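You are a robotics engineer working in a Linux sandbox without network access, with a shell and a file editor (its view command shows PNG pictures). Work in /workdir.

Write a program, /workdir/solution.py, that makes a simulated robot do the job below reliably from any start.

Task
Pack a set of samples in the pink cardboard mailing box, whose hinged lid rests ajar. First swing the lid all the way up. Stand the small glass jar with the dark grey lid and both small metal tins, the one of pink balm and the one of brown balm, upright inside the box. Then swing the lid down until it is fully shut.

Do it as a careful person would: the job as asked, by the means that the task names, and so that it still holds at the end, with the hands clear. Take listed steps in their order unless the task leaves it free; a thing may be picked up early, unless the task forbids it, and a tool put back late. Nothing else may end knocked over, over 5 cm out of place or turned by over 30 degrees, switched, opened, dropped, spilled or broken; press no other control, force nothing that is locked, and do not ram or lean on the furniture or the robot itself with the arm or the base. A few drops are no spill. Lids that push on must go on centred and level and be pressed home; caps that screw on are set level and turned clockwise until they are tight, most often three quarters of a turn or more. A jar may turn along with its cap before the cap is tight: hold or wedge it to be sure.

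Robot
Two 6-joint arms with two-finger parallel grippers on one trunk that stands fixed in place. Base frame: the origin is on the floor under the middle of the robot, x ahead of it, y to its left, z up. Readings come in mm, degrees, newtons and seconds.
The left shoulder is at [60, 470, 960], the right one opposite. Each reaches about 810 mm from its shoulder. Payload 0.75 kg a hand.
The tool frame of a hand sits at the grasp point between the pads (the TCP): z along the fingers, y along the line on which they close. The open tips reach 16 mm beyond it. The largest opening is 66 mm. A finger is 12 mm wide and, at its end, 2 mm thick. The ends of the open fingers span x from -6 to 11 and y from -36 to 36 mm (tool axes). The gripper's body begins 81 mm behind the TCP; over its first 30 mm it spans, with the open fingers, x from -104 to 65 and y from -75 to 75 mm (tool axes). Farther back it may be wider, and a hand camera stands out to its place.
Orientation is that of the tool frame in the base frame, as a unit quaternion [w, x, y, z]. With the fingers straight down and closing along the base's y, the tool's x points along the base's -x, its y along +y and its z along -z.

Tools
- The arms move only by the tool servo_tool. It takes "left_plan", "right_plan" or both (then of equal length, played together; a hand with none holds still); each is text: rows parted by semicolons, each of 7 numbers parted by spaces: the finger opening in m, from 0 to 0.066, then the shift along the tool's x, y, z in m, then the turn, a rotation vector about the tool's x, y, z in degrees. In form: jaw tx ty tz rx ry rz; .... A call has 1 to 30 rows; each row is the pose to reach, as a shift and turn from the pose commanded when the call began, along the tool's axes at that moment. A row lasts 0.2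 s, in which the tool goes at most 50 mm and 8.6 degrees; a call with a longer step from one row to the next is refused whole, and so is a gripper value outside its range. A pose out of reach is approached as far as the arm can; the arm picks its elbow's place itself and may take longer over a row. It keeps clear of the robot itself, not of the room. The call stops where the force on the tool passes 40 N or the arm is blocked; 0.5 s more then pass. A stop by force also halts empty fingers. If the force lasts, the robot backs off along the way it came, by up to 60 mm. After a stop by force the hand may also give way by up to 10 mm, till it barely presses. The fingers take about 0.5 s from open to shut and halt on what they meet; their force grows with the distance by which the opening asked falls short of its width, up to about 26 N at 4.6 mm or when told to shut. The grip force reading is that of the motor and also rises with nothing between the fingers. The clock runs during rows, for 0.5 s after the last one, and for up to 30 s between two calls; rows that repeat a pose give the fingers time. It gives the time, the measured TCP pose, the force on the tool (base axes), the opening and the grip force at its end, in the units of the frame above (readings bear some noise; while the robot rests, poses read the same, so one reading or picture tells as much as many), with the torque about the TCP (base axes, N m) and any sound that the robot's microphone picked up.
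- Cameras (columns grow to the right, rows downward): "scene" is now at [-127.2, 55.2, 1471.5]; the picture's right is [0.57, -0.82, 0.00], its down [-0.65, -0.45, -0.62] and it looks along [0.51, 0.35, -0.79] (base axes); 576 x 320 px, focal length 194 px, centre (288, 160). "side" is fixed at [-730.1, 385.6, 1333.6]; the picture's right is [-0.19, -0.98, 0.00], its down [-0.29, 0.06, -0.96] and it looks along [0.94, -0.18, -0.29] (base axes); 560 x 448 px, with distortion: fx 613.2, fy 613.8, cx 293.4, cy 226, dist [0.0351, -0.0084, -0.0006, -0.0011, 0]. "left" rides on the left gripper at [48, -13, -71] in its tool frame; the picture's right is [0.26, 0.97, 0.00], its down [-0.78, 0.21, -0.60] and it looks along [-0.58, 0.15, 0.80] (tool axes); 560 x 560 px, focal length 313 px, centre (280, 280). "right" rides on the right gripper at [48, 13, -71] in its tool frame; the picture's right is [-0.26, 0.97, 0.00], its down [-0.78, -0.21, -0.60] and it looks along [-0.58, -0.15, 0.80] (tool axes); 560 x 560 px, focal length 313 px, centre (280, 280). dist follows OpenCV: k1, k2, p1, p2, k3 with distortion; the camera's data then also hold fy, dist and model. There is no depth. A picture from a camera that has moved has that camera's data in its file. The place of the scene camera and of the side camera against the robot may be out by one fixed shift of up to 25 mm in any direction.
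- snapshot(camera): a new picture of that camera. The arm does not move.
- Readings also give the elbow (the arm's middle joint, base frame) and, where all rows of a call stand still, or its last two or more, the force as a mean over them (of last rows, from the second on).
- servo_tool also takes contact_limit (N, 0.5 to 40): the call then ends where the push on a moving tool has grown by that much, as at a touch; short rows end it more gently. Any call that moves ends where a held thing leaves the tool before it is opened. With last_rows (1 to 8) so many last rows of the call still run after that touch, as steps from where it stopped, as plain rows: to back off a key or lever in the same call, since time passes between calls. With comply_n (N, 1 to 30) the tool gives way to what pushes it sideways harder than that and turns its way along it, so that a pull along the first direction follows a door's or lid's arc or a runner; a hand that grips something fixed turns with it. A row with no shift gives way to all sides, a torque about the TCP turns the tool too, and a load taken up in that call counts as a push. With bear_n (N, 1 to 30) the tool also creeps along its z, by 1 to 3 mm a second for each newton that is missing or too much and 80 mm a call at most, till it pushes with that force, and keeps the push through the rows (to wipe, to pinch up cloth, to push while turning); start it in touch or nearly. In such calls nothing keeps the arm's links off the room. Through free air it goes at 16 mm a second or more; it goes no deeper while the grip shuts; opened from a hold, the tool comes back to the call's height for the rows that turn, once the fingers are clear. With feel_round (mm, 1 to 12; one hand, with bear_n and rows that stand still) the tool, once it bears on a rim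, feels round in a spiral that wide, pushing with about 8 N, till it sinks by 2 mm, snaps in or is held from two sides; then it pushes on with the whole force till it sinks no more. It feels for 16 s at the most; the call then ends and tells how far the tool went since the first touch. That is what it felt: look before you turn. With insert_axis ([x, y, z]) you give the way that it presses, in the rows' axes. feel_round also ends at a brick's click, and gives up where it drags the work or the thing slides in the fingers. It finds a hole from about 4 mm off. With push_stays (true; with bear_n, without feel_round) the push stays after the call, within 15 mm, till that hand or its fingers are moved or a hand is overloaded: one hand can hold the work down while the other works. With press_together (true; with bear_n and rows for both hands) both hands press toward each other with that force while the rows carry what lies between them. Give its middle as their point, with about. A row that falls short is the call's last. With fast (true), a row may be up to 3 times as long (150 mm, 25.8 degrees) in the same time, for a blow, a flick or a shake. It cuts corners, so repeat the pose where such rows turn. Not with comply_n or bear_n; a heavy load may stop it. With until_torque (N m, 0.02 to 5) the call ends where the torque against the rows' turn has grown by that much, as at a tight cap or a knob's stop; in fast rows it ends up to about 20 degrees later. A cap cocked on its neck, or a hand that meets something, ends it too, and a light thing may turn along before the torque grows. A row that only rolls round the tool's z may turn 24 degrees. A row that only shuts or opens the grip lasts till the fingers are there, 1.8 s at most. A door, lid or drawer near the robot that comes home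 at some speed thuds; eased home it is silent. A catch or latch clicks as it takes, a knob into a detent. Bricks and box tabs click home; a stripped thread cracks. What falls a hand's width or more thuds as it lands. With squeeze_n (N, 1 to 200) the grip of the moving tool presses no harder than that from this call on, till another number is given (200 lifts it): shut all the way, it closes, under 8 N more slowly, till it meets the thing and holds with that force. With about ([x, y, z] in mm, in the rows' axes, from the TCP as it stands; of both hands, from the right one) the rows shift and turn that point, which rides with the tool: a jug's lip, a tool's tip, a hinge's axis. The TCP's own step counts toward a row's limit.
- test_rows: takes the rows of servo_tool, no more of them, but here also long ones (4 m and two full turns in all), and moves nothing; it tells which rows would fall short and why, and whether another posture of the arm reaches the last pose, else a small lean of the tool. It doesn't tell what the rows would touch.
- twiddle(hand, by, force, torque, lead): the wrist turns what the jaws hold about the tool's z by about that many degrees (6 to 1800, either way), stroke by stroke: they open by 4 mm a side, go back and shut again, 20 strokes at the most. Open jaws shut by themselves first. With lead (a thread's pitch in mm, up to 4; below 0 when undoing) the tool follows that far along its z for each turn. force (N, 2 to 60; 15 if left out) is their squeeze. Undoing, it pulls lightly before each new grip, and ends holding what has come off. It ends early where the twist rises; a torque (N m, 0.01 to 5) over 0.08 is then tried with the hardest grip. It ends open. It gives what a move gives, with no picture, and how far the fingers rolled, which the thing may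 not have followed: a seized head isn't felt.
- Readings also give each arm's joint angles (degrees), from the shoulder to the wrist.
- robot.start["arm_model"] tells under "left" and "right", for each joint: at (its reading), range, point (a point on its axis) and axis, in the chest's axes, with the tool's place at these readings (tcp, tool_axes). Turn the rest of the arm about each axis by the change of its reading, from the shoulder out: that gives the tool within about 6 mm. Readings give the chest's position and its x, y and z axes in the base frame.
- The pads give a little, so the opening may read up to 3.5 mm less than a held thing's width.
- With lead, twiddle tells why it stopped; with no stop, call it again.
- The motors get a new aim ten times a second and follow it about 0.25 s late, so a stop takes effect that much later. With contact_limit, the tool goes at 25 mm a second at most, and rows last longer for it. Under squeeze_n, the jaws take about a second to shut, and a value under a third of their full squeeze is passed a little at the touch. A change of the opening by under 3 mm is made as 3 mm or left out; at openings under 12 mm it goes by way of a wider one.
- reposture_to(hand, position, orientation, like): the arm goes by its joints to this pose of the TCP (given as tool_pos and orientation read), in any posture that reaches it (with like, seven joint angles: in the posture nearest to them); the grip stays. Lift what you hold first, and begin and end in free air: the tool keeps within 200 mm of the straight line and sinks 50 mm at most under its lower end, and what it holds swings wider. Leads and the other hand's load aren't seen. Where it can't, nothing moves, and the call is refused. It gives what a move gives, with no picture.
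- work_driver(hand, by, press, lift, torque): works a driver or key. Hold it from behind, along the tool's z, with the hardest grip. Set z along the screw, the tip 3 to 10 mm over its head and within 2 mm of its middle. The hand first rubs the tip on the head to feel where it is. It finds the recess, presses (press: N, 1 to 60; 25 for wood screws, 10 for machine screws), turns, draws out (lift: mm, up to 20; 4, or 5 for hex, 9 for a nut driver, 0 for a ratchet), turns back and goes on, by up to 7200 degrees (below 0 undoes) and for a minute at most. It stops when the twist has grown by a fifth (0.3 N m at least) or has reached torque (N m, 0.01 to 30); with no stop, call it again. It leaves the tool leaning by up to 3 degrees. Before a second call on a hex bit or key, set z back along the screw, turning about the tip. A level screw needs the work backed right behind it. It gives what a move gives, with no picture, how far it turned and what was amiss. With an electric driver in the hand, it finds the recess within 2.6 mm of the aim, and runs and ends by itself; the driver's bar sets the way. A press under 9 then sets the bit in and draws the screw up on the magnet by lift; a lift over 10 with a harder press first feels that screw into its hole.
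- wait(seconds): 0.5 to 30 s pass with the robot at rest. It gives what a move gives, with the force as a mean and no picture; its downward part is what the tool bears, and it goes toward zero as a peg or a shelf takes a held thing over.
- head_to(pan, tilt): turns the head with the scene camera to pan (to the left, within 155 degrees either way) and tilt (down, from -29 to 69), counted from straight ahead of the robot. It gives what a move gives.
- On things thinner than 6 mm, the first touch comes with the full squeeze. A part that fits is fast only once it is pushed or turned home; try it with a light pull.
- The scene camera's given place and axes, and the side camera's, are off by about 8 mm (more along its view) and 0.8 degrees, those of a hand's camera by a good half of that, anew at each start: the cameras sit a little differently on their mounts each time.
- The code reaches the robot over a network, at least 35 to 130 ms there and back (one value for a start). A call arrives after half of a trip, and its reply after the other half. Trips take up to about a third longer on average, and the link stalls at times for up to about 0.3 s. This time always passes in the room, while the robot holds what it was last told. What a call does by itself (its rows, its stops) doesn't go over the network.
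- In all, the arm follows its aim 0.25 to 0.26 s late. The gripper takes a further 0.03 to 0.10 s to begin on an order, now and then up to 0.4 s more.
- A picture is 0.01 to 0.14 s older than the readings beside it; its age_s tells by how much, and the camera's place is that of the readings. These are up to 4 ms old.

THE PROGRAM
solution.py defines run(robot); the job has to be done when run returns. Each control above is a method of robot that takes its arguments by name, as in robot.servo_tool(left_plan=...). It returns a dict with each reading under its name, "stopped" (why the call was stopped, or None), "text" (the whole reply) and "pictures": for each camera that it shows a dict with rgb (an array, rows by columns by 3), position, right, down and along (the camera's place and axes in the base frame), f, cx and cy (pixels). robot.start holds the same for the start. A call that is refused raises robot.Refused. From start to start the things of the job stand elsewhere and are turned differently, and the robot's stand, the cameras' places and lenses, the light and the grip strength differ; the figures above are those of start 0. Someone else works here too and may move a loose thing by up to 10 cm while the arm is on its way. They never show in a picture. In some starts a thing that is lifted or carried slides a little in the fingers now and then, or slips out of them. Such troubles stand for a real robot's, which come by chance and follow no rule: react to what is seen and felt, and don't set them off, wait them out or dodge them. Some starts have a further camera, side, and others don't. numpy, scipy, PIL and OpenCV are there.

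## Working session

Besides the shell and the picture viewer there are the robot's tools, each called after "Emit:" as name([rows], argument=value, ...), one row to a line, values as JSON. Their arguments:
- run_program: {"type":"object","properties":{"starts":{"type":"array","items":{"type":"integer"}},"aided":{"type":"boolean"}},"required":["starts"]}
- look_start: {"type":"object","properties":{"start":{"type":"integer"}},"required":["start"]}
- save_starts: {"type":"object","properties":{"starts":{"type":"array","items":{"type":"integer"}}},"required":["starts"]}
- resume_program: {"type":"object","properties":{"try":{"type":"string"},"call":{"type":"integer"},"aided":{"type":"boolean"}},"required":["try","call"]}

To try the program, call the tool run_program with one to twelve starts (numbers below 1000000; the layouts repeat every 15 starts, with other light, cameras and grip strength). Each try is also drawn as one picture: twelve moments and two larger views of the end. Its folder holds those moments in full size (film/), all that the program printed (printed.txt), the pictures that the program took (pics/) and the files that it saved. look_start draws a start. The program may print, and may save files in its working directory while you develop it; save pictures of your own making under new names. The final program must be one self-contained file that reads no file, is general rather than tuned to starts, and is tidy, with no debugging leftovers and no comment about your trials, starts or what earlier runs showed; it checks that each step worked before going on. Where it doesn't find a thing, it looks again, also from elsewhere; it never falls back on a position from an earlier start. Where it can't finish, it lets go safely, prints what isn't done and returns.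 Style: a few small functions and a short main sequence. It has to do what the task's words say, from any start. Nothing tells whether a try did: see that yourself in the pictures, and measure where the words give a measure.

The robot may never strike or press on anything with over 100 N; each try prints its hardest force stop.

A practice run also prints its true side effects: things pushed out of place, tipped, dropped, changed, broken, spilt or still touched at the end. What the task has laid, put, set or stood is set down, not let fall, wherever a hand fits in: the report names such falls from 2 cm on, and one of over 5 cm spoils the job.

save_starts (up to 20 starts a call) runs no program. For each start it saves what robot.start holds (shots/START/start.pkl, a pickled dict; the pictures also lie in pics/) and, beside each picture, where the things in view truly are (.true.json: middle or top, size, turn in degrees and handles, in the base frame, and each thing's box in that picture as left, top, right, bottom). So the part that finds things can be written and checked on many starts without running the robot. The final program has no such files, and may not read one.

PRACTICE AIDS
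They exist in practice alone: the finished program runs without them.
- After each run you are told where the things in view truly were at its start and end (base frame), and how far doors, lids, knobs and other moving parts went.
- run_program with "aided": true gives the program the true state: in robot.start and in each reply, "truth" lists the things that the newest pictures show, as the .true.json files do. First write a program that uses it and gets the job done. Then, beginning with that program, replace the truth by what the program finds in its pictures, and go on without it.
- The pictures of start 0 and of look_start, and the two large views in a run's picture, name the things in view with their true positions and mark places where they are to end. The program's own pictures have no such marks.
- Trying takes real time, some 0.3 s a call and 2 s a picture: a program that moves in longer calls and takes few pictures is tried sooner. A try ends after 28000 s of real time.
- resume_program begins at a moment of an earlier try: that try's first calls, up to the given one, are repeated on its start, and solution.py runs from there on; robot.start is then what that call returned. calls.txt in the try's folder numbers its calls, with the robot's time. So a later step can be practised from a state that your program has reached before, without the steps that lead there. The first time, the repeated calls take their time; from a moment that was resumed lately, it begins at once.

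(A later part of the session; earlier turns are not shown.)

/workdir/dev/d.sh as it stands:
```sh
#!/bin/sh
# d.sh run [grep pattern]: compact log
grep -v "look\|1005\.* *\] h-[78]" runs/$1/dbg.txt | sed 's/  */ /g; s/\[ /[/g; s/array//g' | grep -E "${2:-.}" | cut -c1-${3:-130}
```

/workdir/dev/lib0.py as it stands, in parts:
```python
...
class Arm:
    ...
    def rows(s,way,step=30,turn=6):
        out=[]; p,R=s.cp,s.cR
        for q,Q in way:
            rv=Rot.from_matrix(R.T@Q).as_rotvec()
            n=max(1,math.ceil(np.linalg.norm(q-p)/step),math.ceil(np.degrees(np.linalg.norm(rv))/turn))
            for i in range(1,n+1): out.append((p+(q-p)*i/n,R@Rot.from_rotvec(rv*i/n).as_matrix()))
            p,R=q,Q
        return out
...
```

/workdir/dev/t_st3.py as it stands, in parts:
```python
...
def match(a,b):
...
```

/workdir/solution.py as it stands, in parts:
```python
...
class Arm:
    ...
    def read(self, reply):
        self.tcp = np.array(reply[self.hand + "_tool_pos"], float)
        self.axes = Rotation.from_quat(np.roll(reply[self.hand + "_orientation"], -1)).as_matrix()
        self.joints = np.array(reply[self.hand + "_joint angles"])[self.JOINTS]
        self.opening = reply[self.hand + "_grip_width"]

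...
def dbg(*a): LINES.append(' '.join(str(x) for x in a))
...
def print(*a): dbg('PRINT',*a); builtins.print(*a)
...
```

View /workdir/dev/m1.png

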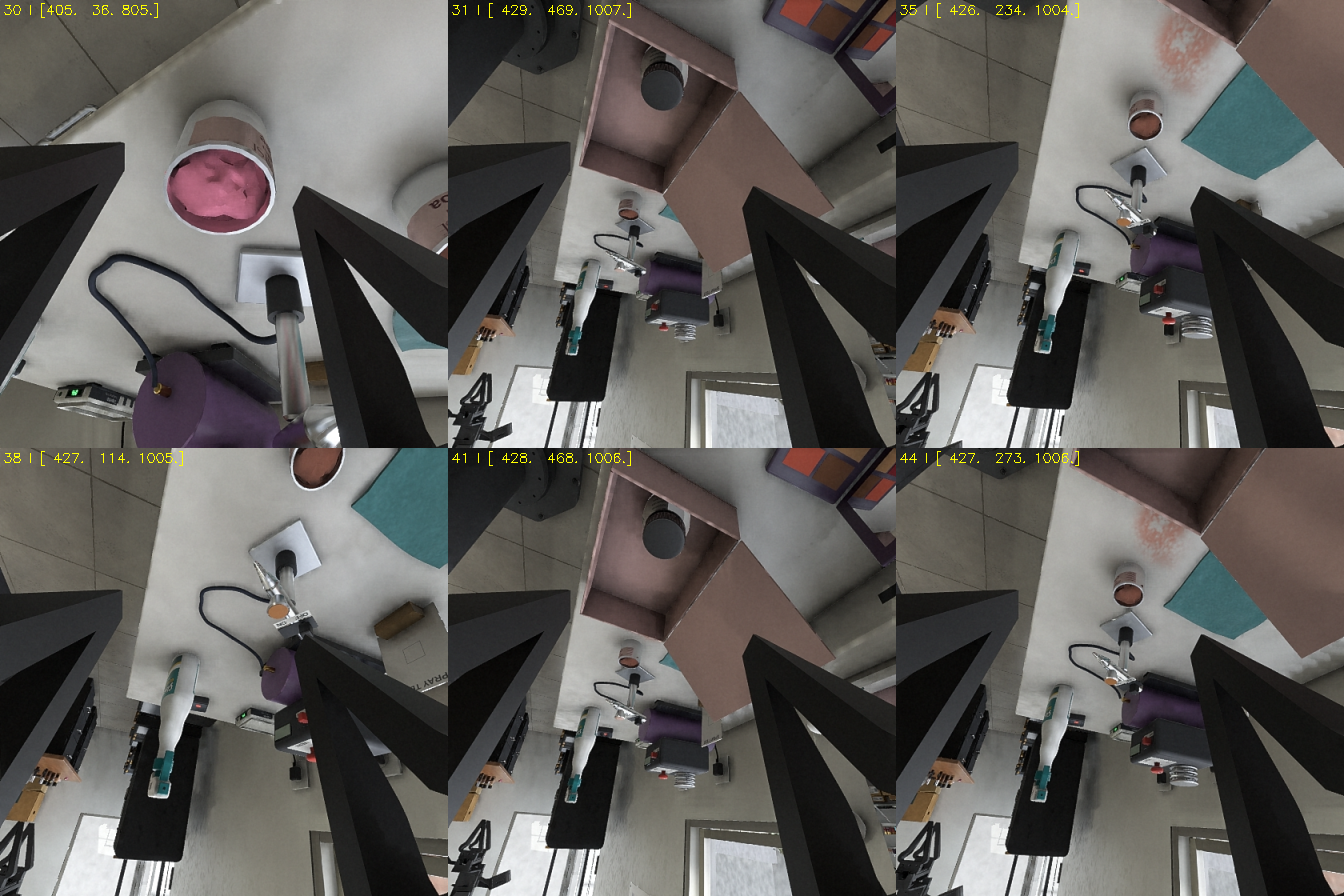

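```bash
cd /workdir && for r in 014_start8 015_start3 016_start108; do echo == $r; dev/d.sh $r '.' 140 | grep -E -B9 -A9 '!!.*left the' | grep -E '!!|TRUE|^survey|^plan|l to|r to' | cut -c1-140 | grep -v ' 960\.' | tail -12; done
```

```text
== 014_start8
 #84 l to [360.4 -28.6 911.7] h-75 err [0.8 -1.2 0.3] 0.2 w 66.0 lid 130.0
 #86 l to [361.4 -46.1 847. ] h-75 err [0.9 1.3 -2.4] 0.3 w 66.0 lid 130.0
 TRUE mirror table blushers drawer [493. -250. 587.] None 0
 #88 l to [364. -54.6 803.3] h-75 err [-1.6 -1.2 0.4] 0.3 w 66.0 lid 130.0
 #90 l to [365.1 -59.9 779.4] h-75 err [-0.5 0.4 0.3] 0.1 w 66.0 lid 130.0
 TRUE tin0 [362. -54. 771.] 164.0 0
 !! call 92 servo_tool stopped in row 9 (left hand): the held thing left the tool; the commanded pose is now the measured one []
 #93 l to [365. -60.5 878.1] h-74 err [-2.5 2.6 -21.8] 1.9 w 0.0 lid 130.0
 #94 l to [361.3 -52.1 905.9] h-75 err [-2.7 -0.2 -14.4] 1.3 w 0.0 lid 130.0
survey {' pink balm': ([363., -63., 787.]), 'brown balm': ([443., 151., 787.]), 'glass jar': ([392., 391., 799.])} 718 [1.6 0. 0.8]
plan tin of pink balm lean 15 room 32 inside True [0. -4. 3.]
 #120 l to [363.1 -28.4 911.7] h-90 err [0.8 -1.9 1.5] 0.4 w 65.8 lid 130.0
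== 015_start3
 #187 l to [317.9 191. 916. ] h-86 err [0.4 4.8 -4.8] 1.5 w 65.9 lid 130.0
 #188 l to [317.9 191. 916. ] h-86 err [0. -1.4 0. ] 0.2 w 65.9 lid 130.0
 #190 l to [319.9 187.6 842.6] h-86 err [-1.2 -0.6 -2.9] 0.4 w 65.9 lid 130.0
 #192 l to [314.7 184.7 800.4] h-86 err [0.7 1.1 1.5] 0.5 w 65.9 lid 130.0
 #194 l to [313. 184.1 776.6] h-86 err [-0.7 -1. -1.3] 0.2 w 65.9 lid 130.0
 TRUE tin1 [303. 194. 771.] 81.0 0
 !! call 196 servo_tool stopped in row 7 (left hand): the held thing left the tool; the commanded pose is now the measured one []
 #197 l to [312.2 182.9 877.6] h-86 err [1.3 -2.8 -18.6] 0.3 w 0.0 lid 130.0
 #198 l to [313.5 180.2 909. ] h-85 err [2.1 -2.8 2. ] 0.6 w 0.0 lid 130.0
survey {' pink balm': ([352., 331., 790.]), 'brown balm': ([310., 206., 787.]), 'glass jar': ([346., 389., 799.])} 428 [1.1 0. -0.2] [349.3 
plan left tin of brown balm lean 0 room 14 [-0. -61. 3.]
 #225 l to [309.9 203.7 916. ] h-86 err [-2.7 1.3 1.2] 0.4 w 65.9 lid 130.0
== 016_start108
plan left tin of pink balm lean 35 room 48 [-52.5 -213.6 3.2]
 #88 l to [327. -67.1 891.8] h-87 err [3.2 2.4 -0.2] 0.6 w 63.7 lid None
 #89 l to [327. -67.1 891.8] h-87 err [-1.8 -0.2 -1.7] 0.3 w 63.7 lid None
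 #91 l to [305.4 -121.8 825.7] h-87 err [0.8 0.5 0.5] 0.3 w 63.7 lid None
 #93 l to [300.2 -146. 790.8] h-87 err [0.9 -0.4 -0.9] 0.2 w 63.7 lid None
 #95 l to [298.4 -158.9 771.3] h-87 err [-2. 1.6 -1.3] 0.6 w 63.7 lid None
 !! call 98 servo_tool stopped in row 2 (left hand): the held thing left the tool; the commanded pose is now the measured one []
 #99 l to [296.4 -158.1 821. ] h-87 err [-1.8 3.9 -4.9] 2.6 w 0.0 lid None
 #100 l to [294.2 -140.3 864.1] h-87 err [-0.5 -1.2 -4.1] 0.3 w 0.0 lid None
survey {' pink balm': ([309., -144., 789.]), 'brown balm': ([321., 194., 789.]), 'glass jar': ([357., 387., 801.])} 581 [0.9 0. -0.5] [352.5
plan left tin of pink balm lean 35 room 58 [-50.2 -213.1 3.2]
 #128 l to [305.2 -65.1 891.8] h-87 err [1.4 -1.5 0.6] 0.4 w 65.9 lid None
```

```bash
cd /workdir
cat > dev/x_lift.py <<'E'
import numpy as np
SQUEEZE = None
def show(r, tag):
    print(tag, r.get("clock"), r["stopped"], r.get("left_tool_pos"), r.get("left_grip_width"), r.get("left_grip_force"), [l for l in r["text"].split("\n") if "heard" in l])
    for t in r.get("truth", []):
        if "balm" in t["name"]: print("   ", t["centre"], t.get("tilt"))
def run(robot):
    k = {} if SQUEEZE is None else dict(squeeze_n=SQUEEZE)
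    show(robot.servo_tool(left_plan="0 0 0 0 0 0 0;0 0 0 0 0 0 0", **k), "grip")
    s = np.linspace(0, 1, 10)[1:]; z = 0.102 * s * s * (3 - 2 * s)
    show(robot.servo_tool(left_plan=";".join("0 0 0 %.4f 0 0 0" % -v for v in [*z, z[-1]])), "lift")
    for _ in range(2):
        show(robot.snapshot(camera="left"), "pic")
E
cp dev/x_lift.py solution.py
```

```text
(no output)
```

Emit:
resume_program(try="018_start228", call=184, aided=true)

```text
start 228: the program ran to its end; ended at 250 s after 4 calls; force stops 0; side effects: balm tin was dropped, not set down; balm tin was let fall 6 cm into its place; picture: runs/019_start228/film.png
truly, at the start (base frame, mm): pink mailer lid middle [353.0, 330.0, 847.0], turned to 29.3 degrees (shut 0.0, open 130.0); sample jar middle [310.0, 110.0, 774.0], turned -90.0 degrees; pink mailer inside top [350.0, 330.0, 753.0], turned -90.0 degrees; balm tin middle [303.0, -160.0, 771.0], turned -17.0 degrees; balm tin middle [310.0, 182.0, 771.0], turned 83.0 degrees; glass cleaner spray trigger middle [380.0, -253.0, 975.0], turned to -0.0 degrees (shut 0.0, open 20.0); glass cleaner spray middle [380.0, -290.0, 885.0], turned -90.0 degrees; card reader middle [430.0, -460.0, 761.0], turned -78.0 degrees; airbrush compressor vent valve middle [593.0, -150.0, 939.0], turned to 0.0 degrees (shut 0.0, open 90.0); card reader charger middle [680.0, -450.0, 768.0], turned -90.0 degrees; airbrush compressor power switch middle [546.0, -111.0, 898.0], slid to 0.0 (shut 0.0, open 18.0); eye shadow palette lid middle [506.0, 546.0, 805.0], turned to 105.0 degrees (shut 0.0, open 125.0); pink mailer middle [350.0, 330.0, 780.0], turned -90.0 degrees; airbrush compressor middle [620.0, -150.0, 840.0], turned -90.0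 degrees; lip gloss middle [430.0, 690.0, 802.0], turned -90.0 degrees; eye shadow palette middle [450.0, 540.0, 756.0], turned -84.0 degrees
truly, at the end (base frame, mm): pink mailer lid middle [461.0, 330.0, 866.0], turned to 130.0 degrees (shut 0.0, open 130.0); sample jar middle [353.0, 388.0, 777.0], turned -95.0 degrees; pink mailer inside top [351.0, 330.0, 753.0], turned -90.0 degrees; balm tin middle [354.0, 329.0, 774.0], turned 102.0 degrees; balm tin middle [305.0, 175.0, 771.0], turned 88.0 degrees; pink mailer middle [351.0, 330.0, 780.0], turned -90.0 degrees; airbrush middle [421.0, 25.0, 814.0], turned -120.0 degrees; lid middle [353.0, 388.0, 798.0], turned -95.0 degrees; airbrush air slider middle [454.0, 17.0, 864.0], slid to 0.0 (shut 0.0, open 18.0); airbrush holder middle [430.0, 20.0, 767.0], turned -120.0 degrees; microfibre cloth middle [535.0, 167.0, 753.0], its own corners [[462.0, 246.0, 754.0], [458.0, 99.0, 753.0], [605.0, 91.0, 755.0], [609.0, 238.0, 754.0]], 100% lying open; glass cleaner spray trigger middle [380.0, -253.0, 975.0], turned to -0.0 degrees (shut 0.0, open 20.0); air hose middle [421.0, -89.0, 763.0]; glass cleaner spray middle [380.0, -290.0, 885.0], turned -90.0 degrees; card reader middle [430.0, -460.0, 761.0], turned -78.0 degrees; airbrush compressor power switch middle [546.0, -111.0, 898.0], slid to 0.0 (shut 0.0, open 18.0)
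truly, parts that move: pink mailer lid turns from 0 (shut) to 130 (open) degrees: 29.3 at the start, 29.3 to 130 on the way, 130 at the end; glass cleaner spray trigger turns from 0 (shut) to 20 (open) degrees: -0 at the start, -0 to -0 on the way, -0 at the end; airbrush compressor vent valve turns from 0 (shut) to 90 (open) degrees: 0 at the start, 0 to 0 on the way, 0 at the end; airbrush compressor power switch slides from 0 (shut) to 18 (open) mm: 0 at the start, 0 to 0 on the way, 0 at the end; eye shadow palette lid turns from 0 (shut) to 125 (open) degrees: 105 at the start, 105 to 105 on the way, 105 at the end; bulb mirror power switch slides from 0 (shut) to 18 (open) mm: 0 at the start, 0 to 0 on the way, 0 at the end; airbrush air slider slides from 0 (shut) to 18 (open) mm: 0 at the start, 0 to 0 on the way, 0 at the end; mirror table blushers drawer slides from 0 (shut) to 330 (open) mm: 0 at the start, 0 to 0 on the way, 0 at the end
grip 246.9 None [312.7, 183.4, 774.7] 39.6 32.8 []
    [354.0, 328.0, 774.0] 0
    [310.0, 182.0, 771.0] 0
lift 249.7 stopped in row 10 (left hand): the held thing left the tool; the commanded pose is now the measured one [308.5, 188.1, 860.5] 0.0 20.9 []
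    [354.0, 329.0, 774.0] 0
    [305.0, 175.0, 771.0] 0
pic None None None None None []
    [354.0, 329.0, 774.0] 0
    [305.0, 175.0, 771.0] 0
pic None None None None None []
    [354.0, 329.0, 774.0] 0
    [305.0, 175.0, 771.0] 0
```

```bash
cd /workdir && ls runs/019_start228/film runs/019_start228/pics | tail -22; sed -i 's/^SQUEEZE = None/SQUEEZE = 8/' dev/x_lift.py; sed -i 's/for _ in range(2):/for _ in range(1):/' dev/x_lift.py; cp dev/x_lift.py solution.py
```

```text
runs/019_start228/film:
00_0s.png
01_25s.png
02_39s.png
03_58s.png
04_75s.png
05_92s.png
06_105s.png
07_125s.png
08_158s.png
09_190s.png
10_212s.png
11_250s.png

runs/019_start228/pics:
217_left.json
217_left.png
218_left.json
218_left.png
```

Emit:
resume_program(try="018_start228", call=184, aided=true)

```text
start 228: the program ran to its end; ended at 251 s after 3 calls; force stops 0; side effects: balm tin is still touched; picture: runs/020_start228/film.png
truly, at the start (base frame, mm): pink mailer lid middle [353.0, 330.0, 847.0], turned to 29.3 degrees (shut 0.0, open 130.0); sample jar middle [310.0, 110.0, 774.0], turned -90.0 degrees; pink mailer inside top [350.0, 330.0, 753.0], turned -90.0 degrees; balm tin middle [303.0, -160.0, 771.0], turned -17.0 degrees; balm tin middle [310.0, 182.0, 771.0], turned 83.0 degrees; glass cleaner spray trigger middle [380.0, -253.0, 975.0], turned to -0.0 degrees (shut 0.0, open 20.0); glass cleaner spray middle [380.0, -290.0, 885.0], turned -90.0 degrees; card reader middle [430.0, -460.0, 761.0], turned -78.0 degrees; airbrush compressor vent valve middle [593.0, -150.0, 939.0], turned to 0.0 degrees (shut 0.0, open 90.0); card reader charger middle [680.0, -450.0, 768.0], turned -90.0 degrees; airbrush compressor power switch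 middle [546.0, -111.0, 898.0], slid to 0.0 (shut 0.0, open 18.0); eye shadow palette lid middle [506.0, 546.0, 805.0], turned to 105.0 degrees (shut 0.0, open 125.0); pink mailer middle [350.0, 330.0, 780.0], turned -90.0 degrees; airbrush compressor middle [620.0, -150.0, 840.0], turned -90.0 degrees; lip gloss middle [430.0, 690.0, 802.0], turned -90.0 degrees; eye shadow palette middle [450.0, 540.0, 756.0], turned -84.0 degrees
truly, at the end (base frame, mm): pink mailer lid middle [461.0, 330.0, 866.0], turned to 130.0 degrees (shut 0.0, open 130.0); sample jar middle [353.0, 388.0, 777.0], turned -95.0 degrees; pink mailer inside top [351.0, 330.0, 753.0], turned -90.0 degrees; balm tin middle [354.0, 328.0, 774.0], turned 103.0 degrees; balm tin middle [304.0, 185.0, 858.0], turned 82.0 degrees; pink mailer middle [351.0, 330.0, 780.0], turned -90.0 degrees; airbrush middle [421.0, 25.0, 814.0], turned -120.0 degrees; lid middle [353.0, 388.0, 798.0], turned -95.0 degrees; airbrush air slider middle [454.0, 17.0, 864.0], slid to 0.0 (shut 0.0, open 18.0); airbrush holder middle [430.0, 20.0, 767.0], turned -120.0 degrees; microfibre cloth middle [535.0, 167.0, 753.0], its own corners [[462.0, 246.0, 754.0], [458.0, 99.0, 753.0], [605.0, 91.0, 755.0], [609.0, 238.0, 754.0]], 100% lying open; glass cleaner spray trigger middle [380.0, -253.0, 975.0], turned to -0.0 degrees (shut 0.0, open 20.0); air hose middle [421.0, -89.0, 763.0]; glass cleaner spray middle [380.0, -290.0, 885.0], turned -90.0 degrees; card reader middle [430.0, -460.0, 761.0], turned -78.0 degrees; airbrush compressor power switch middle [546.0, -111.0, 898.0], slid to 0.0 (shut 0.0, open 18.0)
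truly, parts that move: pink mailer lid turns from 0 (shut) to 130 (open) degrees: 29.3 at the start, 29.3 to 130 on the way, 130 at the end; glass cleaner spray trigger turns from 0 (shut) to 20 (open) degrees: -0 at the start, -0 to -0 on the way, -0 at the end; airbrush compressor vent valve turns from 0 (shut) to 90 (open) degrees: 0 at the start, 0 to 0 on the way, 0 at the end; airbrush compressor power switch slides from 0 (shut) to 18 (open) mm: 0 at the start, 0 to 0 on the way, 0 at the end; eye shadow palette lid turns from 0 (shut) to 125 (open) degrees: 105 at the start, 105 to 105 on the way, 105 at the end; airbrush air slider slides from 0 (shut) to 18 (open) mm: 0 at the start, 0 to 0 on the way, 0 at the end
grip 248.5 None [311.6, 184.9, 772.9] 40.2 9.6 []
    [354.0, 328.0, 774.0] 0
    [309.0, 182.0, 771.0] 0
lift 251.1 None [307.8, 189.3, 860.4] 40.2 9.5 []
    [354.0, 328.0, 774.0] 0
    [304.0, 185.0, 858.0] 2
pic None None None None None []
    [354.0, 328.0, 774.0] 0
    [304.0, 185.0, 858.0] 2
```

```bash
cd /workdir && cat > dev/x_lift.py <<'E'
import numpy as np
from scipy.spatial.transform import Rotation
SQUEEZE = 8
def show(r, tag):
    print(tag, r.get("clock"), r["stopped"], r.get("left_tool_pos"), r.get("left_grip_width"), r.get("left_grip_force"), [l for l in r["text"].split("\n") if "heard" in l], [(t["centre"], t.get("tilt")) for t in r.get("truth", []) if "balm" in t["name"]])
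def run(robot):
    k = {} if SQUEEZE is None else dict(squeeze_n=SQUEEZE)
    r = robot.servo_tool(left_plan="0 0 0 0 0 0 0;0 0 0 0 0 0 0", **k); show(r, "grip")
    up = Rotation.from_quat(np.roll(r["left_orientation"], -1)).as_matrix()[2]
    s = np.linspace(0, 1, 10)[1:]; z = 0.115 * s * s * (3 - 2 * s)
    show(robot.servo_tool(left_plan=";".join("0 %.4f %.4f %.4f 0 0 0" % tuple(v * up) for v in [*z, z[-1], z[-1], z[-1]])), "lift")
E
cp dev/x_lift.py solution.py
```

```text
(no output)
```

Emit:
resume_program(try="018_start211", call=90, aided=true)

```text
start 211: the program ran to its end; ended at 129 s after 2 calls; force stops 0; side effects: balm tin was let fall 4 cm into its place; picture: runs/021_start211/film.png
truly, at the start (base frame, mm): pink mailer lid middle [453.0, 330.0, 847.0], turned to 29.3 degrees (shut 0.0, open 130.0); sample jar middle [410.0, 110.0, 774.0], turned -90.0 degrees; pink mailer inside top [450.0, 330.0, 753.0], turned -90.0 degrees; balm tin middle [411.0, 35.0, 771.0], turned 174.0 degrees; balm tin middle [489.0, 123.0, 771.0], turned -85.0 degrees; glass cleaner spray trigger middle [480.0, -253.0, 975.0], turned to -0.0 degrees (shut 0.0, open 20.0); glass cleaner spray middle [480.0, -290.0, 885.0], turned -90.0 degrees; card reader middle [530.0, -460.0, 761.0], turned -78.0 degrees; pink mailer middle [450.0, 330.0, 780.0], turned -90.0 degrees; lid middle [410.0, 110.0, 795.0], turned -90.0 degrees; airbrush compressor vent valve middle [693.0, -150.0, 939.0], turned to 0.0 degrees (shut 0.0, open 90.0)
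truly, at the end (base frame, mm): pink mailer lid middle [561.0, 330.0, 866.0], turned to 130.0 degrees (shut 0.0, open 130.0); sample jar middle [449.0, 385.0, 777.0], turned -43.0 degrees; pink mailer inside top [450.0, 330.0, 753.0], turned -90.0 degrees; balm tin middle [383.0, 40.0, 771.0], turned 125.0 degrees; balm tin middle [489.0, 123.0, 771.0], turned -85.0 degrees; airbrush middle [521.0, 25.0, 814.0], turned -120.0 degrees; airbrush air slider middle [554.0, 17.0, 864.0], slid to 0.0 (shut 0.0, open 18.0); airbrush holder middle [530.0, 20.0, 767.0], turned -120.0 degrees; air hose middle [521.0, -89.0, 763.0]; airbrush compressor power switch middle [646.0, -111.0, 898.0], slid to 0.0 (shut 0.0, open 18.0); microfibre cloth middle [635.0, 167.0, 753.0], its own corners [[562.0, 246.0, 754.0], [558.0, 99.0, 753.0], [705.0, 91.0, 755.0], [709.0, 238.0, 754.0]], 100% lying open; pink mailer middle [450.0, 330.0, 780.0], turned -90.0 degrees; glass cleaner spray trigger middle [480.0, -253.0, 975.0], turned to -0.0 degrees (shut 0.0, open 20.0); glass cleaner spray middle [480.0, -290.0, 885.0], turned -90.0 degrees; airbrush compressor vent valve middle [693.0, -150.0, 939.0], turned to 0.0 degrees (shut 0.0, open 90.0); spray test board middle [748.0, 10.0, 816.0], turned -90.0 degrees
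truly, parts that move: pink mailer lid turns from 0 (shut) to 130 (open) degrees: 29.3 at the start, 29.3 to 130 on the way, 130 at the end; glass cleaner spray trigger turns from 0 (shut) to 20 (open) degrees: -0 at the start, -0 to -0 on the way, -0 at the end; airbrush compressor vent valve turns from 0 (shut) to 90 (open) degrees: 0 at the start, 0 to 0 on the way, 0 at the end; eye shadow palette lid turns from 0 (shut) to 125 (open) degrees: 105 at the start, 105 to 105 on the way, 105 at the end; bulb mirror power switch slides from 0 (shut) to 18 (open) mm: 0 at the start, 0 to 0 on the way, 0 at the end; airbrush air slider slides from 0 (shut) to 18 (open) mm: 0 at the start, 0 to 0 on the way, 0 at the end; airbrush compressor power switch slides from 0 (shut) to 18 (open) mm: 0 at the start, 0 to 0 on the way, 0 at the end
grip 125.7 None [406.8, 32.9, 782.2] 41.0 6.8 [] [([409.0, 32.0, 771.0], 0), ([489.0, 123.0, 771.0], 0)]
lift 128.6 stopped in row 10 (left hand): the held thing left the tool; the commanded pose is now the measured one [403.4, 36.1, 872.8] 23.4 0.2 [] [([383.0, 40.0, 771.0], 0), ([489.0, 123.0, 771.0], 0)]
```

```bash
cd /workdir && cat > dev/x_lift.py <<'E'
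import numpy as np
from scipy.spatial.transform import Rotation
SQUEEZE, DX, DZ = 8, 6, 0
def show(r, tag):
    print(tag, r["stopped"], r.get("left_tool_pos"), r.get("left_grip_width"), r.get("left_grip_force"), [l for l in r["text"].split("\n") if "heard" in l], [(t["centre"], t.get("tilt")) for t in r.get("truth", []) if "balm" in t["name"]])
def run(robot):
    k = {} if SQUEEZE is None else dict(squeeze_n=SQUEEZE)
    if DX or DZ:
        a = Rotation.from_quat(np.roll(robot.start["left_orientation"], -1)).as_matrix(); h = a[:, 0] * [1, 1, 0]; h /= np.linalg.norm(h)
        robot.servo_tool(left_plan=";".join(["0.066 %.4f %.4f %.4f 0 0 0" % tuple((h * DX + [0, 0, DZ]) @ a / 1000)] * 2))
    r = robot.servo_tool(left_plan="0 0 0 0 0 0 0;0 0 0 0 0 0 0", **k); show(r, "grip")
    up = Rotation.from_quat(np.roll(r["left_orientation"], -1)).as_matrix()[2]
    s = np.linspace(0, 1, 10)[1:]; z = 0.115 * s * s * (3 - 2 * s)
    show(robot.servo_tool(left_plan=";".join("0 %.4f %.4f %.4f 0 0 0" % tuple(v * up) for v in [*z, z[-1], z[-1], z[-1]])), "lift")
E
cp dev/x_lift.py solution.py
```

```text
(no output)
```

Emit:
resume_program(try="018_start211", call=90, aided=true)

```text
start 211: the program ran to its end; ended at 130 s after 3 calls; force stops 0; side effects: balm tin is still touched; picture: runs/022_start211/film.png
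truly, at the start (base frame, mm): pink mailer lid middle [453.0, 330.0, 847.0], turned to 29.3 degrees (shut 0.0, open 130.0); sample jar middle [410.0, 110.0, 774.0], turned -90.0 degrees; pink mailer inside top [450.0, 330.0, 753.0], turned -90.0 degrees; balm tin middle [411.0, 35.0, 771.0], turned 174.0 degrees; balm tin middle [489.0, 123.0, 771.0], turned -85.0 degrees; glass cleaner spray trigger middle [480.0, -253.0, 975.0], turned to -0.0 degrees (shut 0.0, open 20.0); glass cleaner spray middle [480.0, -290.0, 885.0], turned -90.0 degrees; card reader middle [530.0, -460.0, 761.0], turned -78.0 degrees; pink mailer middle [450.0, 330.0, 780.0], turned -90.0 degrees; lid middle [410.0, 110.0, 795.0], turned -90.0 degrees; airbrush compressor vent valve middle [693.0, -150.0, 939.0], turned to 0.0 degrees (shut 0.0, open 90.0)
truly, at the end (base frame, mm): pink mailer lid middle [561.0, 330.0, 866.0], turned to 130.0 degrees (shut 0.0, open 130.0); sample jar middle [449.0, 385.0, 777.0], turned -43.0 degrees; pink mailer inside top [450.0, 330.0, 753.0], turned -90.0 degrees; balm tin middle [407.0, 34.0, 871.0], turned 170.0 degrees; balm tin middle [489.0, 123.0, 771.0], turned -85.0 degrees; airbrush middle [521.0, 25.0, 814.0], turned -120.0 degrees; airbrush air slider middle [554.0, 17.0, 864.0], slid to 0.0 (shut 0.0, open 18.0); airbrush holder middle [530.0, 20.0, 767.0], turned -120.0 degrees; air hose middle [521.0, -89.0, 763.0]; airbrush compressor power switch middle [646.0, -111.0, 898.0], slid to 0.0 (shut 0.0, open 18.0); microfibre cloth middle [635.0, 167.0, 753.0], its own corners [[562.0, 246.0, 754.0], [558.0, 99.0, 753.0], [705.0, 91.0, 755.0], [709.0, 238.0, 754.0]], 100% lying open; pink mailer middle [450.0, 330.0, 780.0], turned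 -90.0 degrees; glass cleaner spray trigger middle [480.0, -253.0, 975.0], turned to -0.0 degrees (shut 0.0, open 20.0); glass cleaner spray middle [480.0, -290.0, 885.0], turned -90.0 degrees; lid middle [449.0, 385.0, 798.0], turned -43.0 degrees; spray test board middle [748.0, 10.0, 816.0], turned -90.0 degrees
truly, parts that move: pink mailer lid turns from 0 (shut) to 130 (open) degrees: 29.3 at the start, 29.3 to 130 on the way, 130 at the end; glass cleaner spray trigger turns from 0 (shut) to 20 (open) degrees: -0 at the start, -0 to -0 on the way, -0 at the end; airbrush compressor vent valve turns from 0 (shut) to 90 (open) degrees: 0 at the start, 0 to 0 on the way, 0 at the end; airbrush air slider slides from 0 (shut) to 18 (open) mm: 0 at the start, 0 to 0 on the way, 0 at the end; airbrush compressor power switch slides from 0 (shut) to 18 (open) mm: 0 at the start, 0 to 0 on the way, 0 at the end
grip None [400.8, 38.9, 772.1] 37.8 6.6 [] [([410.0, 33.0, 771.0], 0), ([489.0, 123.0, 771.0], 0)]
lift None [398.6, 41.4, 872.1] 37.4 5.2 [] [([407.0, 34.0, 871.0], 1), ([489.0, 123.0, 771.0], 0)]
```

```bash
cd /workdir && cat > dev/x_pad.py <<'E'
import numpy as np
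from scipy.spatial.transform import Rotation
def tin(r): return np.array(min([t["centre"] for t in r["truth"] if "balm" in t["name"]], key=lambda c: c[1]))
def run(robot):
    r = robot.start; p0 = np.array(r["left_tool_pos"]); t0 = None
    a = Rotation.from_quat(np.roll(r["left_orientation"], -1)).as_matrix()
    at = np.zeros(3)
    for dz in (0, -14, -25):
        out = []
        for dx in (-12, -8, -4, 0, 4, 8, 12, 16)[::1 if dz != -14 else -1]:
            goal = np.array([dx, 0, dz]); step = (goal - at) / 1000; at = goal
            robot.servo_tool(left_plan=";".join(["0.056 %.4f %.4f %.4f 0 0 0" % tuple(step)] * 2))
            r = robot.servo_tool(left_plan="0 0 0 0 0 0 0;0 0 0 0 0 0 0", squeeze_n=6)
            if t0 is None: t0 = np.array([310, 182, 771.])
            d = (np.array(r["left_tool_pos"]) - p0) @ a; t = (tin(r) - t0) @ a
            out.append("(%.0f,%.0f:w%.1f t%.0f)" % (d[0], d[2], r["left_grip_width"], t[0]))
            robot.servo_tool(left_plan="0.056 0 0 0 0 0 0")
        print(" ".join(out))
E
cp dev/x_pad.py solution.py; python - <<'E'
import glob,re
for f in sorted(glob.glob('runs/01[6-8]*/dbg.txt')):
    L=open(f).read().split('\n'); out=[]
    for i,l in enumerate(L):
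        m=re.match(r'plan \w+ (.*) lean (\d+)',l)
        if m: name,lean=m.group(1).split()[-2][0],m.group(2)
        if l.startswith('pick 24'):
            w=re.search(r' w ([\d.]+)',L[i+2]); 
            if w: out.append('%s%s:%s'%(name,lean,w.group(1)))
    print(f[5:17],*out)
E
```

```text
016_start108 g0:50.4 p35:40.0 p0:39.6 b0:39.6
016_start111 g0:50.0 p25:40.7 p0:40.7 b15:40.3
016_start112 g0:50.6 p35:40.7 p0:39.8 b25:40.7 b0:39.6
016_start120 g0:50.1 p25:40.2 p15:40.7 b0:40.5
017_start122 g0:49.8 p15:40.6 b0:40.6
017_start124 g0:50.4 p0:40.9 b0:40.9
017_start127 g0:49.3 p35:39.7 p0:39.7 b15:40.6
017_start129 g0:49.1 p25:39.8 p0:39.7 b8:40.3
017_start134 g0:49.1 p15:40.1 b25:40.0 b0:40.1
017_start135 g0:49.4 p35:40.3 p0:39.7 b0:39.8
018_start211 g8:49.3 b0:40.6
018_start213 g0:50.6 p35:40.7 p0:40.7 b0:39.9
018_start215 g0:50.8 p8:40.7 b15:39.6
018_start216 g0:50.4 p35:41.2 p0:39.8 b15:40.6
018_start218 g0:49.4 p25:40.9 p15:40.6 b0:40.1
018_start221 g0:49.1 p15:39.6 b8:40.6
018_start222 g15:49.4 p0:39.9 b15:40.7
018_start223 g0:50.6 p0:40.7 b15:40.7
018_start228 g0:50.1 p45:40.0 p0:40.5
018_start232 g0:49.1 p35:39.7 p25:40.5 p0:40.5 b25:39.7 b0:40.8
```

Emit:
resume_program(try="018_start228", call=184, aided=true)

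```text
start 228: the program ran to its end; ended at 383 s after 72 calls; force stops 0; side effects: none; picture: runs/023_start228/film.png
truly, at the start (base frame, mm): pink mailer lid middle [353.0, 330.0, 847.0], turned to 29.3 degrees (shut 0.0, open 130.0); sample jar middle [310.0, 110.0, 774.0], turned -90.0 degrees; pink mailer inside top [350.0, 330.0, 753.0], turned -90.0 degrees; balm tin middle [303.0, -160.0, 771.0], turned -17.0 degrees; balm tin middle [310.0, 182.0, 771.0], turned 83.0 degrees; glass cleaner spray trigger middle [380.0, -253.0, 975.0], turned to -0.0 degrees (shut 0.0, open 20.0); glass cleaner spray middle [380.0, -290.0, 885.0], turned -90.0 degrees; card reader middle [430.0, -460.0, 761.0], turned -78.0 degrees; airbrush compressor vent valve middle [593.0, -150.0, 939.0], turned to 0.0 degrees (shut 0.0, open 90.0); card reader charger middle [680.0, -450.0, 768.0], turned -90.0 degrees; airbrush compressor power switch middle [546.0, -111.0, 898.0], slid to 0.0 (shut 0.0, open 18.0); eye shadow palette lid middle [506.0, 546.0, 805.0], turned to 105.0 degrees (shut 0.0, open 125.0); pink mailer middle [350.0, 330.0, 780.0], turned -90.0 degrees; airbrush compressor middle [620.0, -150.0, 840.0], turned -90.0 degrees; lip gloss middle [430.0, 690.0, 802.0], turned -90.0 degrees; eye shadow palette middle [450.0, 540.0, 756.0], turned -84.0 degrees
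truly, at the end (base frame, mm): pink mailer lid middle [461.0, 330.0, 866.0], turned to 130.0 degrees (shut 0.0, open 130.0); sample jar middle [353.0, 388.0, 777.0], turned -95.0 degrees; pink mailer inside top [351.0, 330.0, 753.0], turned -90.0 degrees; balm tin middle [354.0, 328.0, 774.0], turned 103.0 degrees; balm tin middle [311.0, 144.0, 771.0], turned 83.0 degrees; pink mailer middle [351.0, 330.0, 780.0], turned -90.0 degrees; lid middle [353.0, 388.0, 798.0], turned -95.0 degrees; airbrush middle [421.0, 25.0, 814.0], turned -120.0 degrees; airbrush holder middle [430.0, 20.0, 767.0], turned -120.0 degrees; microfibre cloth middle [535.0, 167.0, 753.0], its own corners [[462.0, 246.0, 754.0], [458.0, 99.0, 753.0], [605.0, 91.0, 755.0], [609.0, 238.0, 754.0]], 100% lying open; airbrush air slider middle [454.0, 17.0, 864.0], slid to 0.0 (shut 0.0, open 18.0); glass cleaner spray trigger middle [380.0, -253.0, 975.0], turned to -0.0 degrees (shut 0.0, open 20.0); air hose middle [421.0, -89.0, 763.0]; glass cleaner spray middle [380.0, -290.0, 885.0], turned -90.0 degrees; card reader middle [430.0, -460.0, 761.0], turned -78.0 degrees; eye shadow palette middle [450.0, 540.0, 756.0], turned -84.0 degrees
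truly, parts that move: pink mailer lid turns from 0 (shut) to 130 (open) degrees: 29.3 at the start, 29.3 to 130 on the way, 130 at the end; glass cleaner spray trigger turns from 0 (shut) to 20 (open) degrees: -0 at the start, -0 to -0 on the way, -0 at the end; airbrush compressor vent valve turns from 0 (shut) to 90 (open) degrees: 0 at the start, 0 to 0 on the way, 0 at the end; airbrush compressor power switch slides from 0 (shut) to 18 (open) mm: 0 at the start, 0 to 0 on the way, 0 at the end; eye shadow palette lid turns from 0 (shut) to 125 (open) degrees: 105 at the start, 105 to 105 on the way, 105 at the end; airbrush air slider slides from 0 (shut) to 18 (open) mm: 0 at the start, 0 to 0 on the way, 0 at the end
(-9,2:w40.2 t0) (-8,3:w40.2 t0) (-2,7:w40.2 t0) (3,8:w40.2 t0) (7,9:w40.5 t0) (10,9:w38.9 t-1) (14,9:w33.8 t-3) (18,9:w31.1 t-3)
(20,-3:w0.0 t-13) (19,-5:w0.0 t-14) (13,-8:w0.0 t-19) (8,-10:w0.0 t-23) (4,-12:w0.0 t-26) (-0,-12:w0.0 t-30) (-4,-12:w0.0 t-34) (-8,-12:w0.0 t-38)
(-6,-13:w0.0 t-38) (-3,-12:w0.0 t-38) (1,-13:w0.0 t-38) (5,-13:w0.0 t-38) (9,-14:w0.0 t-38) (14,-14:w0.0 t-38) (16,-14:w0.0 t-38) (21,-14:w0.0 t-38)
```

```bash
cd /workdir && ls runs/011_start3; grep -n "TRUE tin\| to \[" runs/011_start3/dbg.txt | sed 's/  */ /g' | grep -v '1005' | sed -n 22,60p | cut -c1-120
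```

```text
calls.txt
dbg.txt
film
film.png
log.pkl
pics
printed.txt
solution.py
97: #58 l to [347.8 387.2 771.1] h-90 err [-2. 0.9 10.6] 0.5 w 50.0 lid 128.0
99: #59 l to [345.8 388.1 781.7] h-91 err [-5. 0.8 0.2] 1.6 w 50.0 lid 128.0
101: #61 l to [341.3 389.2 852.5] h-90 err [-1. 1.8 6.9] 0.6 w 65.9 lid 130.0
102: #62 l to [340.3 391. 960. ] h-91 err [ 1.5 -1.3 6.2] 0.4 w 65.9 lid 130.0
131: #87 l to [330.3 -66.4 891.8] h-90 err [ 2.1 3.9 12.4] 0.4 w 65.9 lid 130.0
132: #88 l to [330.3 -66.4 891.8] h-90 err [-0.9 2.4 10. ] 0.2 w 65.9 lid 130.0
136: #90 l to [ 299.4 -120.2 824.8] h-90 err [0.8 4.5 0.9] 0.8 w 65.9 lid 130.0
139: #92 l to [ 297.2 -145.5 790.8] h-90 err [-4.1 3.4 -2. ] 0.8 w 65.9 lid 130.0
142: #94 l to [ 297.2 -159.1 771.3] h-90 err [ 1.5 -3.3 6.6] 0.2 w 65.9 lid 130.0
143: #96 l to [ 298.4 -162.7 779. ] h-90 err [-0.1 0.6 -1.2] 0.4 w 39.6 lid 130.0
144: TRUE tin0 [302. 108. 773.] 115.0 4
145: TRUE tin0 [302. 112. 773.] 116.0 4
146: #98 l to [314.6 116.6 779. ] h45 err [-1.1 -5.1 12.8] 1.7 w 39.6 lid 130.0
147: TRUE tin0 [299. 121. 780.] 120.0 3
148: #99 l to [314.6 116.6 799. ] h45 err [-3.9 4.7 0.5] 1.4 w 39.6 lid 130.0
149: TRUE tin0 [300. 118. 777.] 121.0 3
150: #100 l to [314.6 116.6 794. ] h45 err [-2.9 2.1 3.1] 1.2 w 39.6 lid 130.0
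151: TRUE tin0 [297. 118. 776.] 121.0 3
152: #101 l to [311.7 118.7 797.1] h46 err [-2.8 0.2 -1.7] 0.8 w 39.6 lid 130.0
153: TRUE tin0 [294. 118. 771.] 121.0 0
154: #103 l to [308.6 119.2 865.5] h45 err [-1.8 1.5 1.3] 2.0 w 57.7 lid 130.0
155: #104 l to [306.8 120.7 960. ] h45 err [-4.2 -4.1 -1.4] 0.9 w 65.5 lid 130.0
184: #129 l to [305.4 128.7 916. ] h-90 err [3.3 3. 7.5] 0.6 w 65.5 lid 130.0
185: #130 l to [305.4 128.7 916. ] h-90 err [-0.5 1.9 7.5] 0.7 w 65.5 lid 130.0
188: #132 l to [305.5 122.8 843.3] h-90 err [-2.9 -1.5 11.9] 0.9 w 65.5 lid 130.0
191: #134 l to [300.4 121.4 800.7] h-90 err [-2.1 5.9 1.9] 1.1 w 65.5 lid 130.0
194: #136 l to [297.3 120.5 776.9] h-90 err [-2.1 2.1 4. ] 0.8 w 65.5 lid 130.0
195: TRUE tin0 [292. 117. 771.] 121.0 0
196: TRUE tin0 [290. 116. 849.] 120.0 1
197: #138 l to [295. 122.5 854.1] h-90 err [-0.1 -0.7 4.1] 1.0 w 40.7 lid 130.0
198: TRUE tin0 [339. 375. 856.] 121.0 3
199: #139 l to [337.4 385.1 854.1] h-90 err [ 2.7 -4.8 11.9] 0.6 w 40.7 lid 130.0
202: TRUE tin0 [345. 323. 862.] 121.0 1
203: #141 l to [349.1 328.6 866. ] h-90 err [-2.1 0.5 5.9] 0.8 w 40.7 lid 130.0
204: TRUE tin0 [345. 328. 795.] 122.0 1
205: #142 l to [349.1 328.6 798. ] h-90 err [-3.3 3. 6.5] 1.1 w 40.7 lid 130.0
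206: TRUE tin0 [343. 327. 789.] 122.0 1
207: #143 l to [349.1 328.6 793. ] h-90 err [-4.8 2.2 5.8] 1.1 w 40.7 lid 130.0
208: TRUE tin0 [346. 327. 785.] 122.0 1
```

```bash
cd /workdir && grep -n "TRUE tin1\| to \[" runs/011_start3/dbg.txt | sed 's/  */ /g' | grep -v '1005' | awk -F: '$1>235' | head -22 | cut -c1-120; echo; dev/d.sh 017_start135 '.' 120 | tail -42 | head -22
```

```text
250: #177 l to [316.8 193.7 916. ] h-89 err [-1.3 2.2 3.3] 1.4 w 65.5 lid 130.0
251: #178 l to [316.8 193.7 916. ] h-89 err [-0.4 2.3 3.1] 0.8 w 65.5 lid 130.0
254: #180 l to [319.4 186.8 842.5] h-89 err [-0.5 1.3 14. ] 0.7 w 65.5 lid 130.0
257: #182 l to [315.3 185.5 800.1] h-89 err [-4.2 3.2 3.6] 0.8 w 65.5 lid 130.0
260: #184 l to [312.8 184.2 777. ] h-89 err [-2.4 -0.3 5.3] 0.3 w 65.5 lid 130.0
261: TRUE tin1 [308. 182. 771.] 82.0 0
262: TRUE tin1 [305. 185. 823.] 76.0 0
263: #186 l to [310.1 184.1 853.6] h-89 err [-1.1 3.5 1.5] 1.1 w 39.6 lid 130.0
266: TRUE tin1 [336. 379. 830.] 77.0 3
270: #187 l to [336.8 384.5 853.6] h-89 err [-0.7 -2.8 8.3] 0.3 w 39.6 lid 130.0
273: TRUE tin1 [308. 182. 826.] 77.0 1
274: #189 l to [312.8 184.2 854.1] h-89 err [-0.9 1.7 3.7] 0.9 w 39.6 lid 130.0
275: TRUE tin1 [306. 186. 774.] 77.0 1
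276: #190 l to [312.8 184.2 802.1] h-89 err [-4. 4.2 3.7] 1.2 w 39.6 lid 130.0
277: TRUE tin1 [307. 185. 771.] 76.0 1
278: #191 l to [312.8 184.2 797.1] h-89 err [-2.5 2.7 6.2] 0.9 w 39.6 lid 130.0
279: #192 l to [312.8 184.2 792.1] h-89 err [-1.5 1.5 10.7] 0.6 w 39.6 lid 130.0
280: #193 l to [311.3 185.7 802.8] h-90 err [-2. 2.2 -0.1] 0.8 w 39.6 lid 130.0
281: #195 l to [308.8 188.4 872.9] h-89 err [-0.4 -0.1 4.7] 0.7 w 57.7 lid 130.0
283: #196 l to [308.4 188.3 927.6] h-89 err [-1.5 1.2 3.1] 1.0 w 65.5 lid 130.0
333: #238 l to [314.1 195.1 916. ] h-112 err [1.3 2.9 5.3] 0.8 w 65.5 lid 130.0
334: #239 l to [314.1 195.1 916. ] h-112 err [-1.4 1. 5.3] 0.9 w 65.5 lid 130.0

 #147 l to [396.6 324. 782.8] h-92 err [3.2 -0. 3.6] 0.8 w 39.7 F21 lid None
 #148 l to [399.8 324. 786.4] h-92 err [1.4 -0.5 0.4] 0.3 w 39.7 F12 lid None
 #150 l to [402.1 323.3 856.3] h-92 err [1.1 1.8 -0.3] 0.1 w 53.7 F11 lid None
 #151 l to [403.2 325.1 960. ] h-92 err [1. -0.6 0.1] 0.1 w 65.7 F10 lid None
box [396.2 330.2 752.5] -2.1 130.4 q0.97 n140 [-0. -0.2 0. ] ['9:0.70:1355', '35:0.57:1354', '73:0.56:1540', '130:0.97:2
packed {'glass jar': ([-3., 57., 54.]), ' pink balm': ([2., -8., 45.])}
survey {' pink balm': ([397., 322., 798.]), 'brown balm': ([354., 182., 795.]), 'glass jar': ([395., 388., 807.])} 612 [
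plan left tin of brown balm lean 0 room 25 [0. -61. 3.]
 #174 l to [353.6 179.9 916. ] h-92 err [0.2 -1.9 0.3] 0.1 w 65.7 F20 lid None
 #175 l to [353.6 179.9 916. ] h-92 err [-0.5 1.3 -1.9] 0.3 w 65.7 F20 lid None
pick 140 [4. 7.7 -1.3]
 #177 l to [357.6 187.6 842.7] h-92 err [0.6 1. 1.1] 0.6 w 65.7 F6 lid None
pick 68 [3.7 1.5 2.8]
 #179 l to [361.3 189.1 801.5] h-92 err [-0.2 -0.1 0.5] 0.4 w 65.7 F8 lid None
pick 24 [2.1 0.7 0.8]
 #181 l to [363.4 189.8 778.4] h-92 err [0.4 -1.3 -0.3] 0.2 w 65.7 F16 lid None
 #183 l to [365.1 188.9 885. ] h-92 err [-0.9 -0.2 -1.5] 0.6 w 39.8 F11 lid None
 #184 l to [397.9 384.1 885. ] h-92 err [0.4 -1.1 2.2] 0.5 w 39.8 F17 lid None
recheck [1.7 -0.1 -2.4] 0.3 q0.96 n76
 #186 l to [395.4 267. 887.2] h-92 err [0.4 -0.4 0. ] 0.3 w 39.8 F17 lid None
 #187 l to [395.4 267. 804.1] h-92 err [0.5 -0.6 4.7] 0.5 w 39.8 F13 lid None
 #188 l to [395.4 267. 799.1] h-92 err [1.5 -1.2 7.5] 0.7 w 39.8 F17 lid None
```

```bash
cd /workdir && python - <<'E'
import glob,re,numpy as np
pat=re.compile(r'#(\d+) (\w) to \[(.*?)\] h(\S+) err \[(.*?)\] \S+ w ([\d.]+)')
for f in sorted(glob.glob('runs/01[3-8]*/dbg.txt')):
    L=open(f).read().split('\n'); out=[]; rows=[]
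    for l in L:
        m=pat.search(l)
        if m: rows.append(('m',np.array(m.group(3).split(),float)+np.array(m.group(5).split(),float),float(m.group(6))))
        elif l.startswith('pick 24'): rows.append(('p',))
        elif l.startswith('plan'):
            m=re.match(r'plan (?:left |right )?(.*) lean (\d+)',l)
            if m: rows.append(('n',m.group(1).split()[-2][0]+m.group(2)))
        elif 'left the tool' in l and '!!' in l: rows.append(('x',))
    for i,r in enumerate(rows):
        if r[0]=='n': name=r[1]
        if r[0]=='p' and rows[i+1][0]=='m':
            z0=rows[i+1][1][2]; j=i+2
            while j<len(rows) and rows[j][0]=='m' and 30<rows[j][2]<52: j+=1
            if j<len(rows) and rows[j][0]=='x': out.append(name+':OUT')
            elif j>i+3: out.append('%s:%.0f'%(name,rows[j-1][1][2]-z0))
    print(f[5:17],*out)
E
```

```text
013_start3/d g0:2 p35:14 p0:2 b0:2
013_start4/d g0:3 p0:2 b0:3
013_start5/d g0:2 p0:1 b15:2
014_start11/ g0:2 p15:4 b0:3
014_start12/ g8:6 p0:4 b15:3
014_start13/ g15:8 p0:3 b0:3
014_start14/ g8:3 p8:4 b8:4
014_start19/ g0:3 p0:4 b0:3
014_start6/d g0:3 p25:18 p0:29 b15:7
014_start8/d g0:6 p15:OUT p15:0 b0:2
014_start9/d g0:0 p15:-1 b8:3
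015_start12/ g0:3 p0:3 b8:2
015_start3/d g0:2 p0:6 p0:2 b0:OUT b0:22
016_start108 g0:4 p35:OUT p35:14 p0:2 b0:2
016_start111 g0:3 p25:19 p0:3 b15:2
016_start112 g0:2 p35:6 p0:2 b25:1 b0:18
016_start120 g0:2 p25:70 p15:2 b0:3
017_start122 g0:4 p15:6 b0:3
017_start124 g0:4 p0:4 b0:2
017_start127 g0:1 p35:-2 p0:2 b15:2
017_start129 g0:1 p25:-1 p0:0 b8:3
017_start134 g0:2 p15:5 b25:-2 b0:3
017_start135 g0:6 p35:-11 p0:7 b0:27
018_start211 g8:5 p8:OUT b15:OUT b0:OUT b0:2
018_start213 g0:-4 p35:12 p0:2 b0:2
018_start215 g0:2 p8:2 b15:0
018_start216 g0:-4 p35:1 p0:1 b15:0
018_start218 g0:2 p25:-2 p15:-1 b0:2
018_start221 g0:3 p15:4 b8:5
018_start222 g15:2 p0:6 b15:1
018_start223 g0:3 p0:4 b15:5
018_start228 g0:2 p45:13 p0:1 b0:OUT
018_start232 g0:1 p35:-2 p25:1 p0:1 b25:-0 b0:2
```

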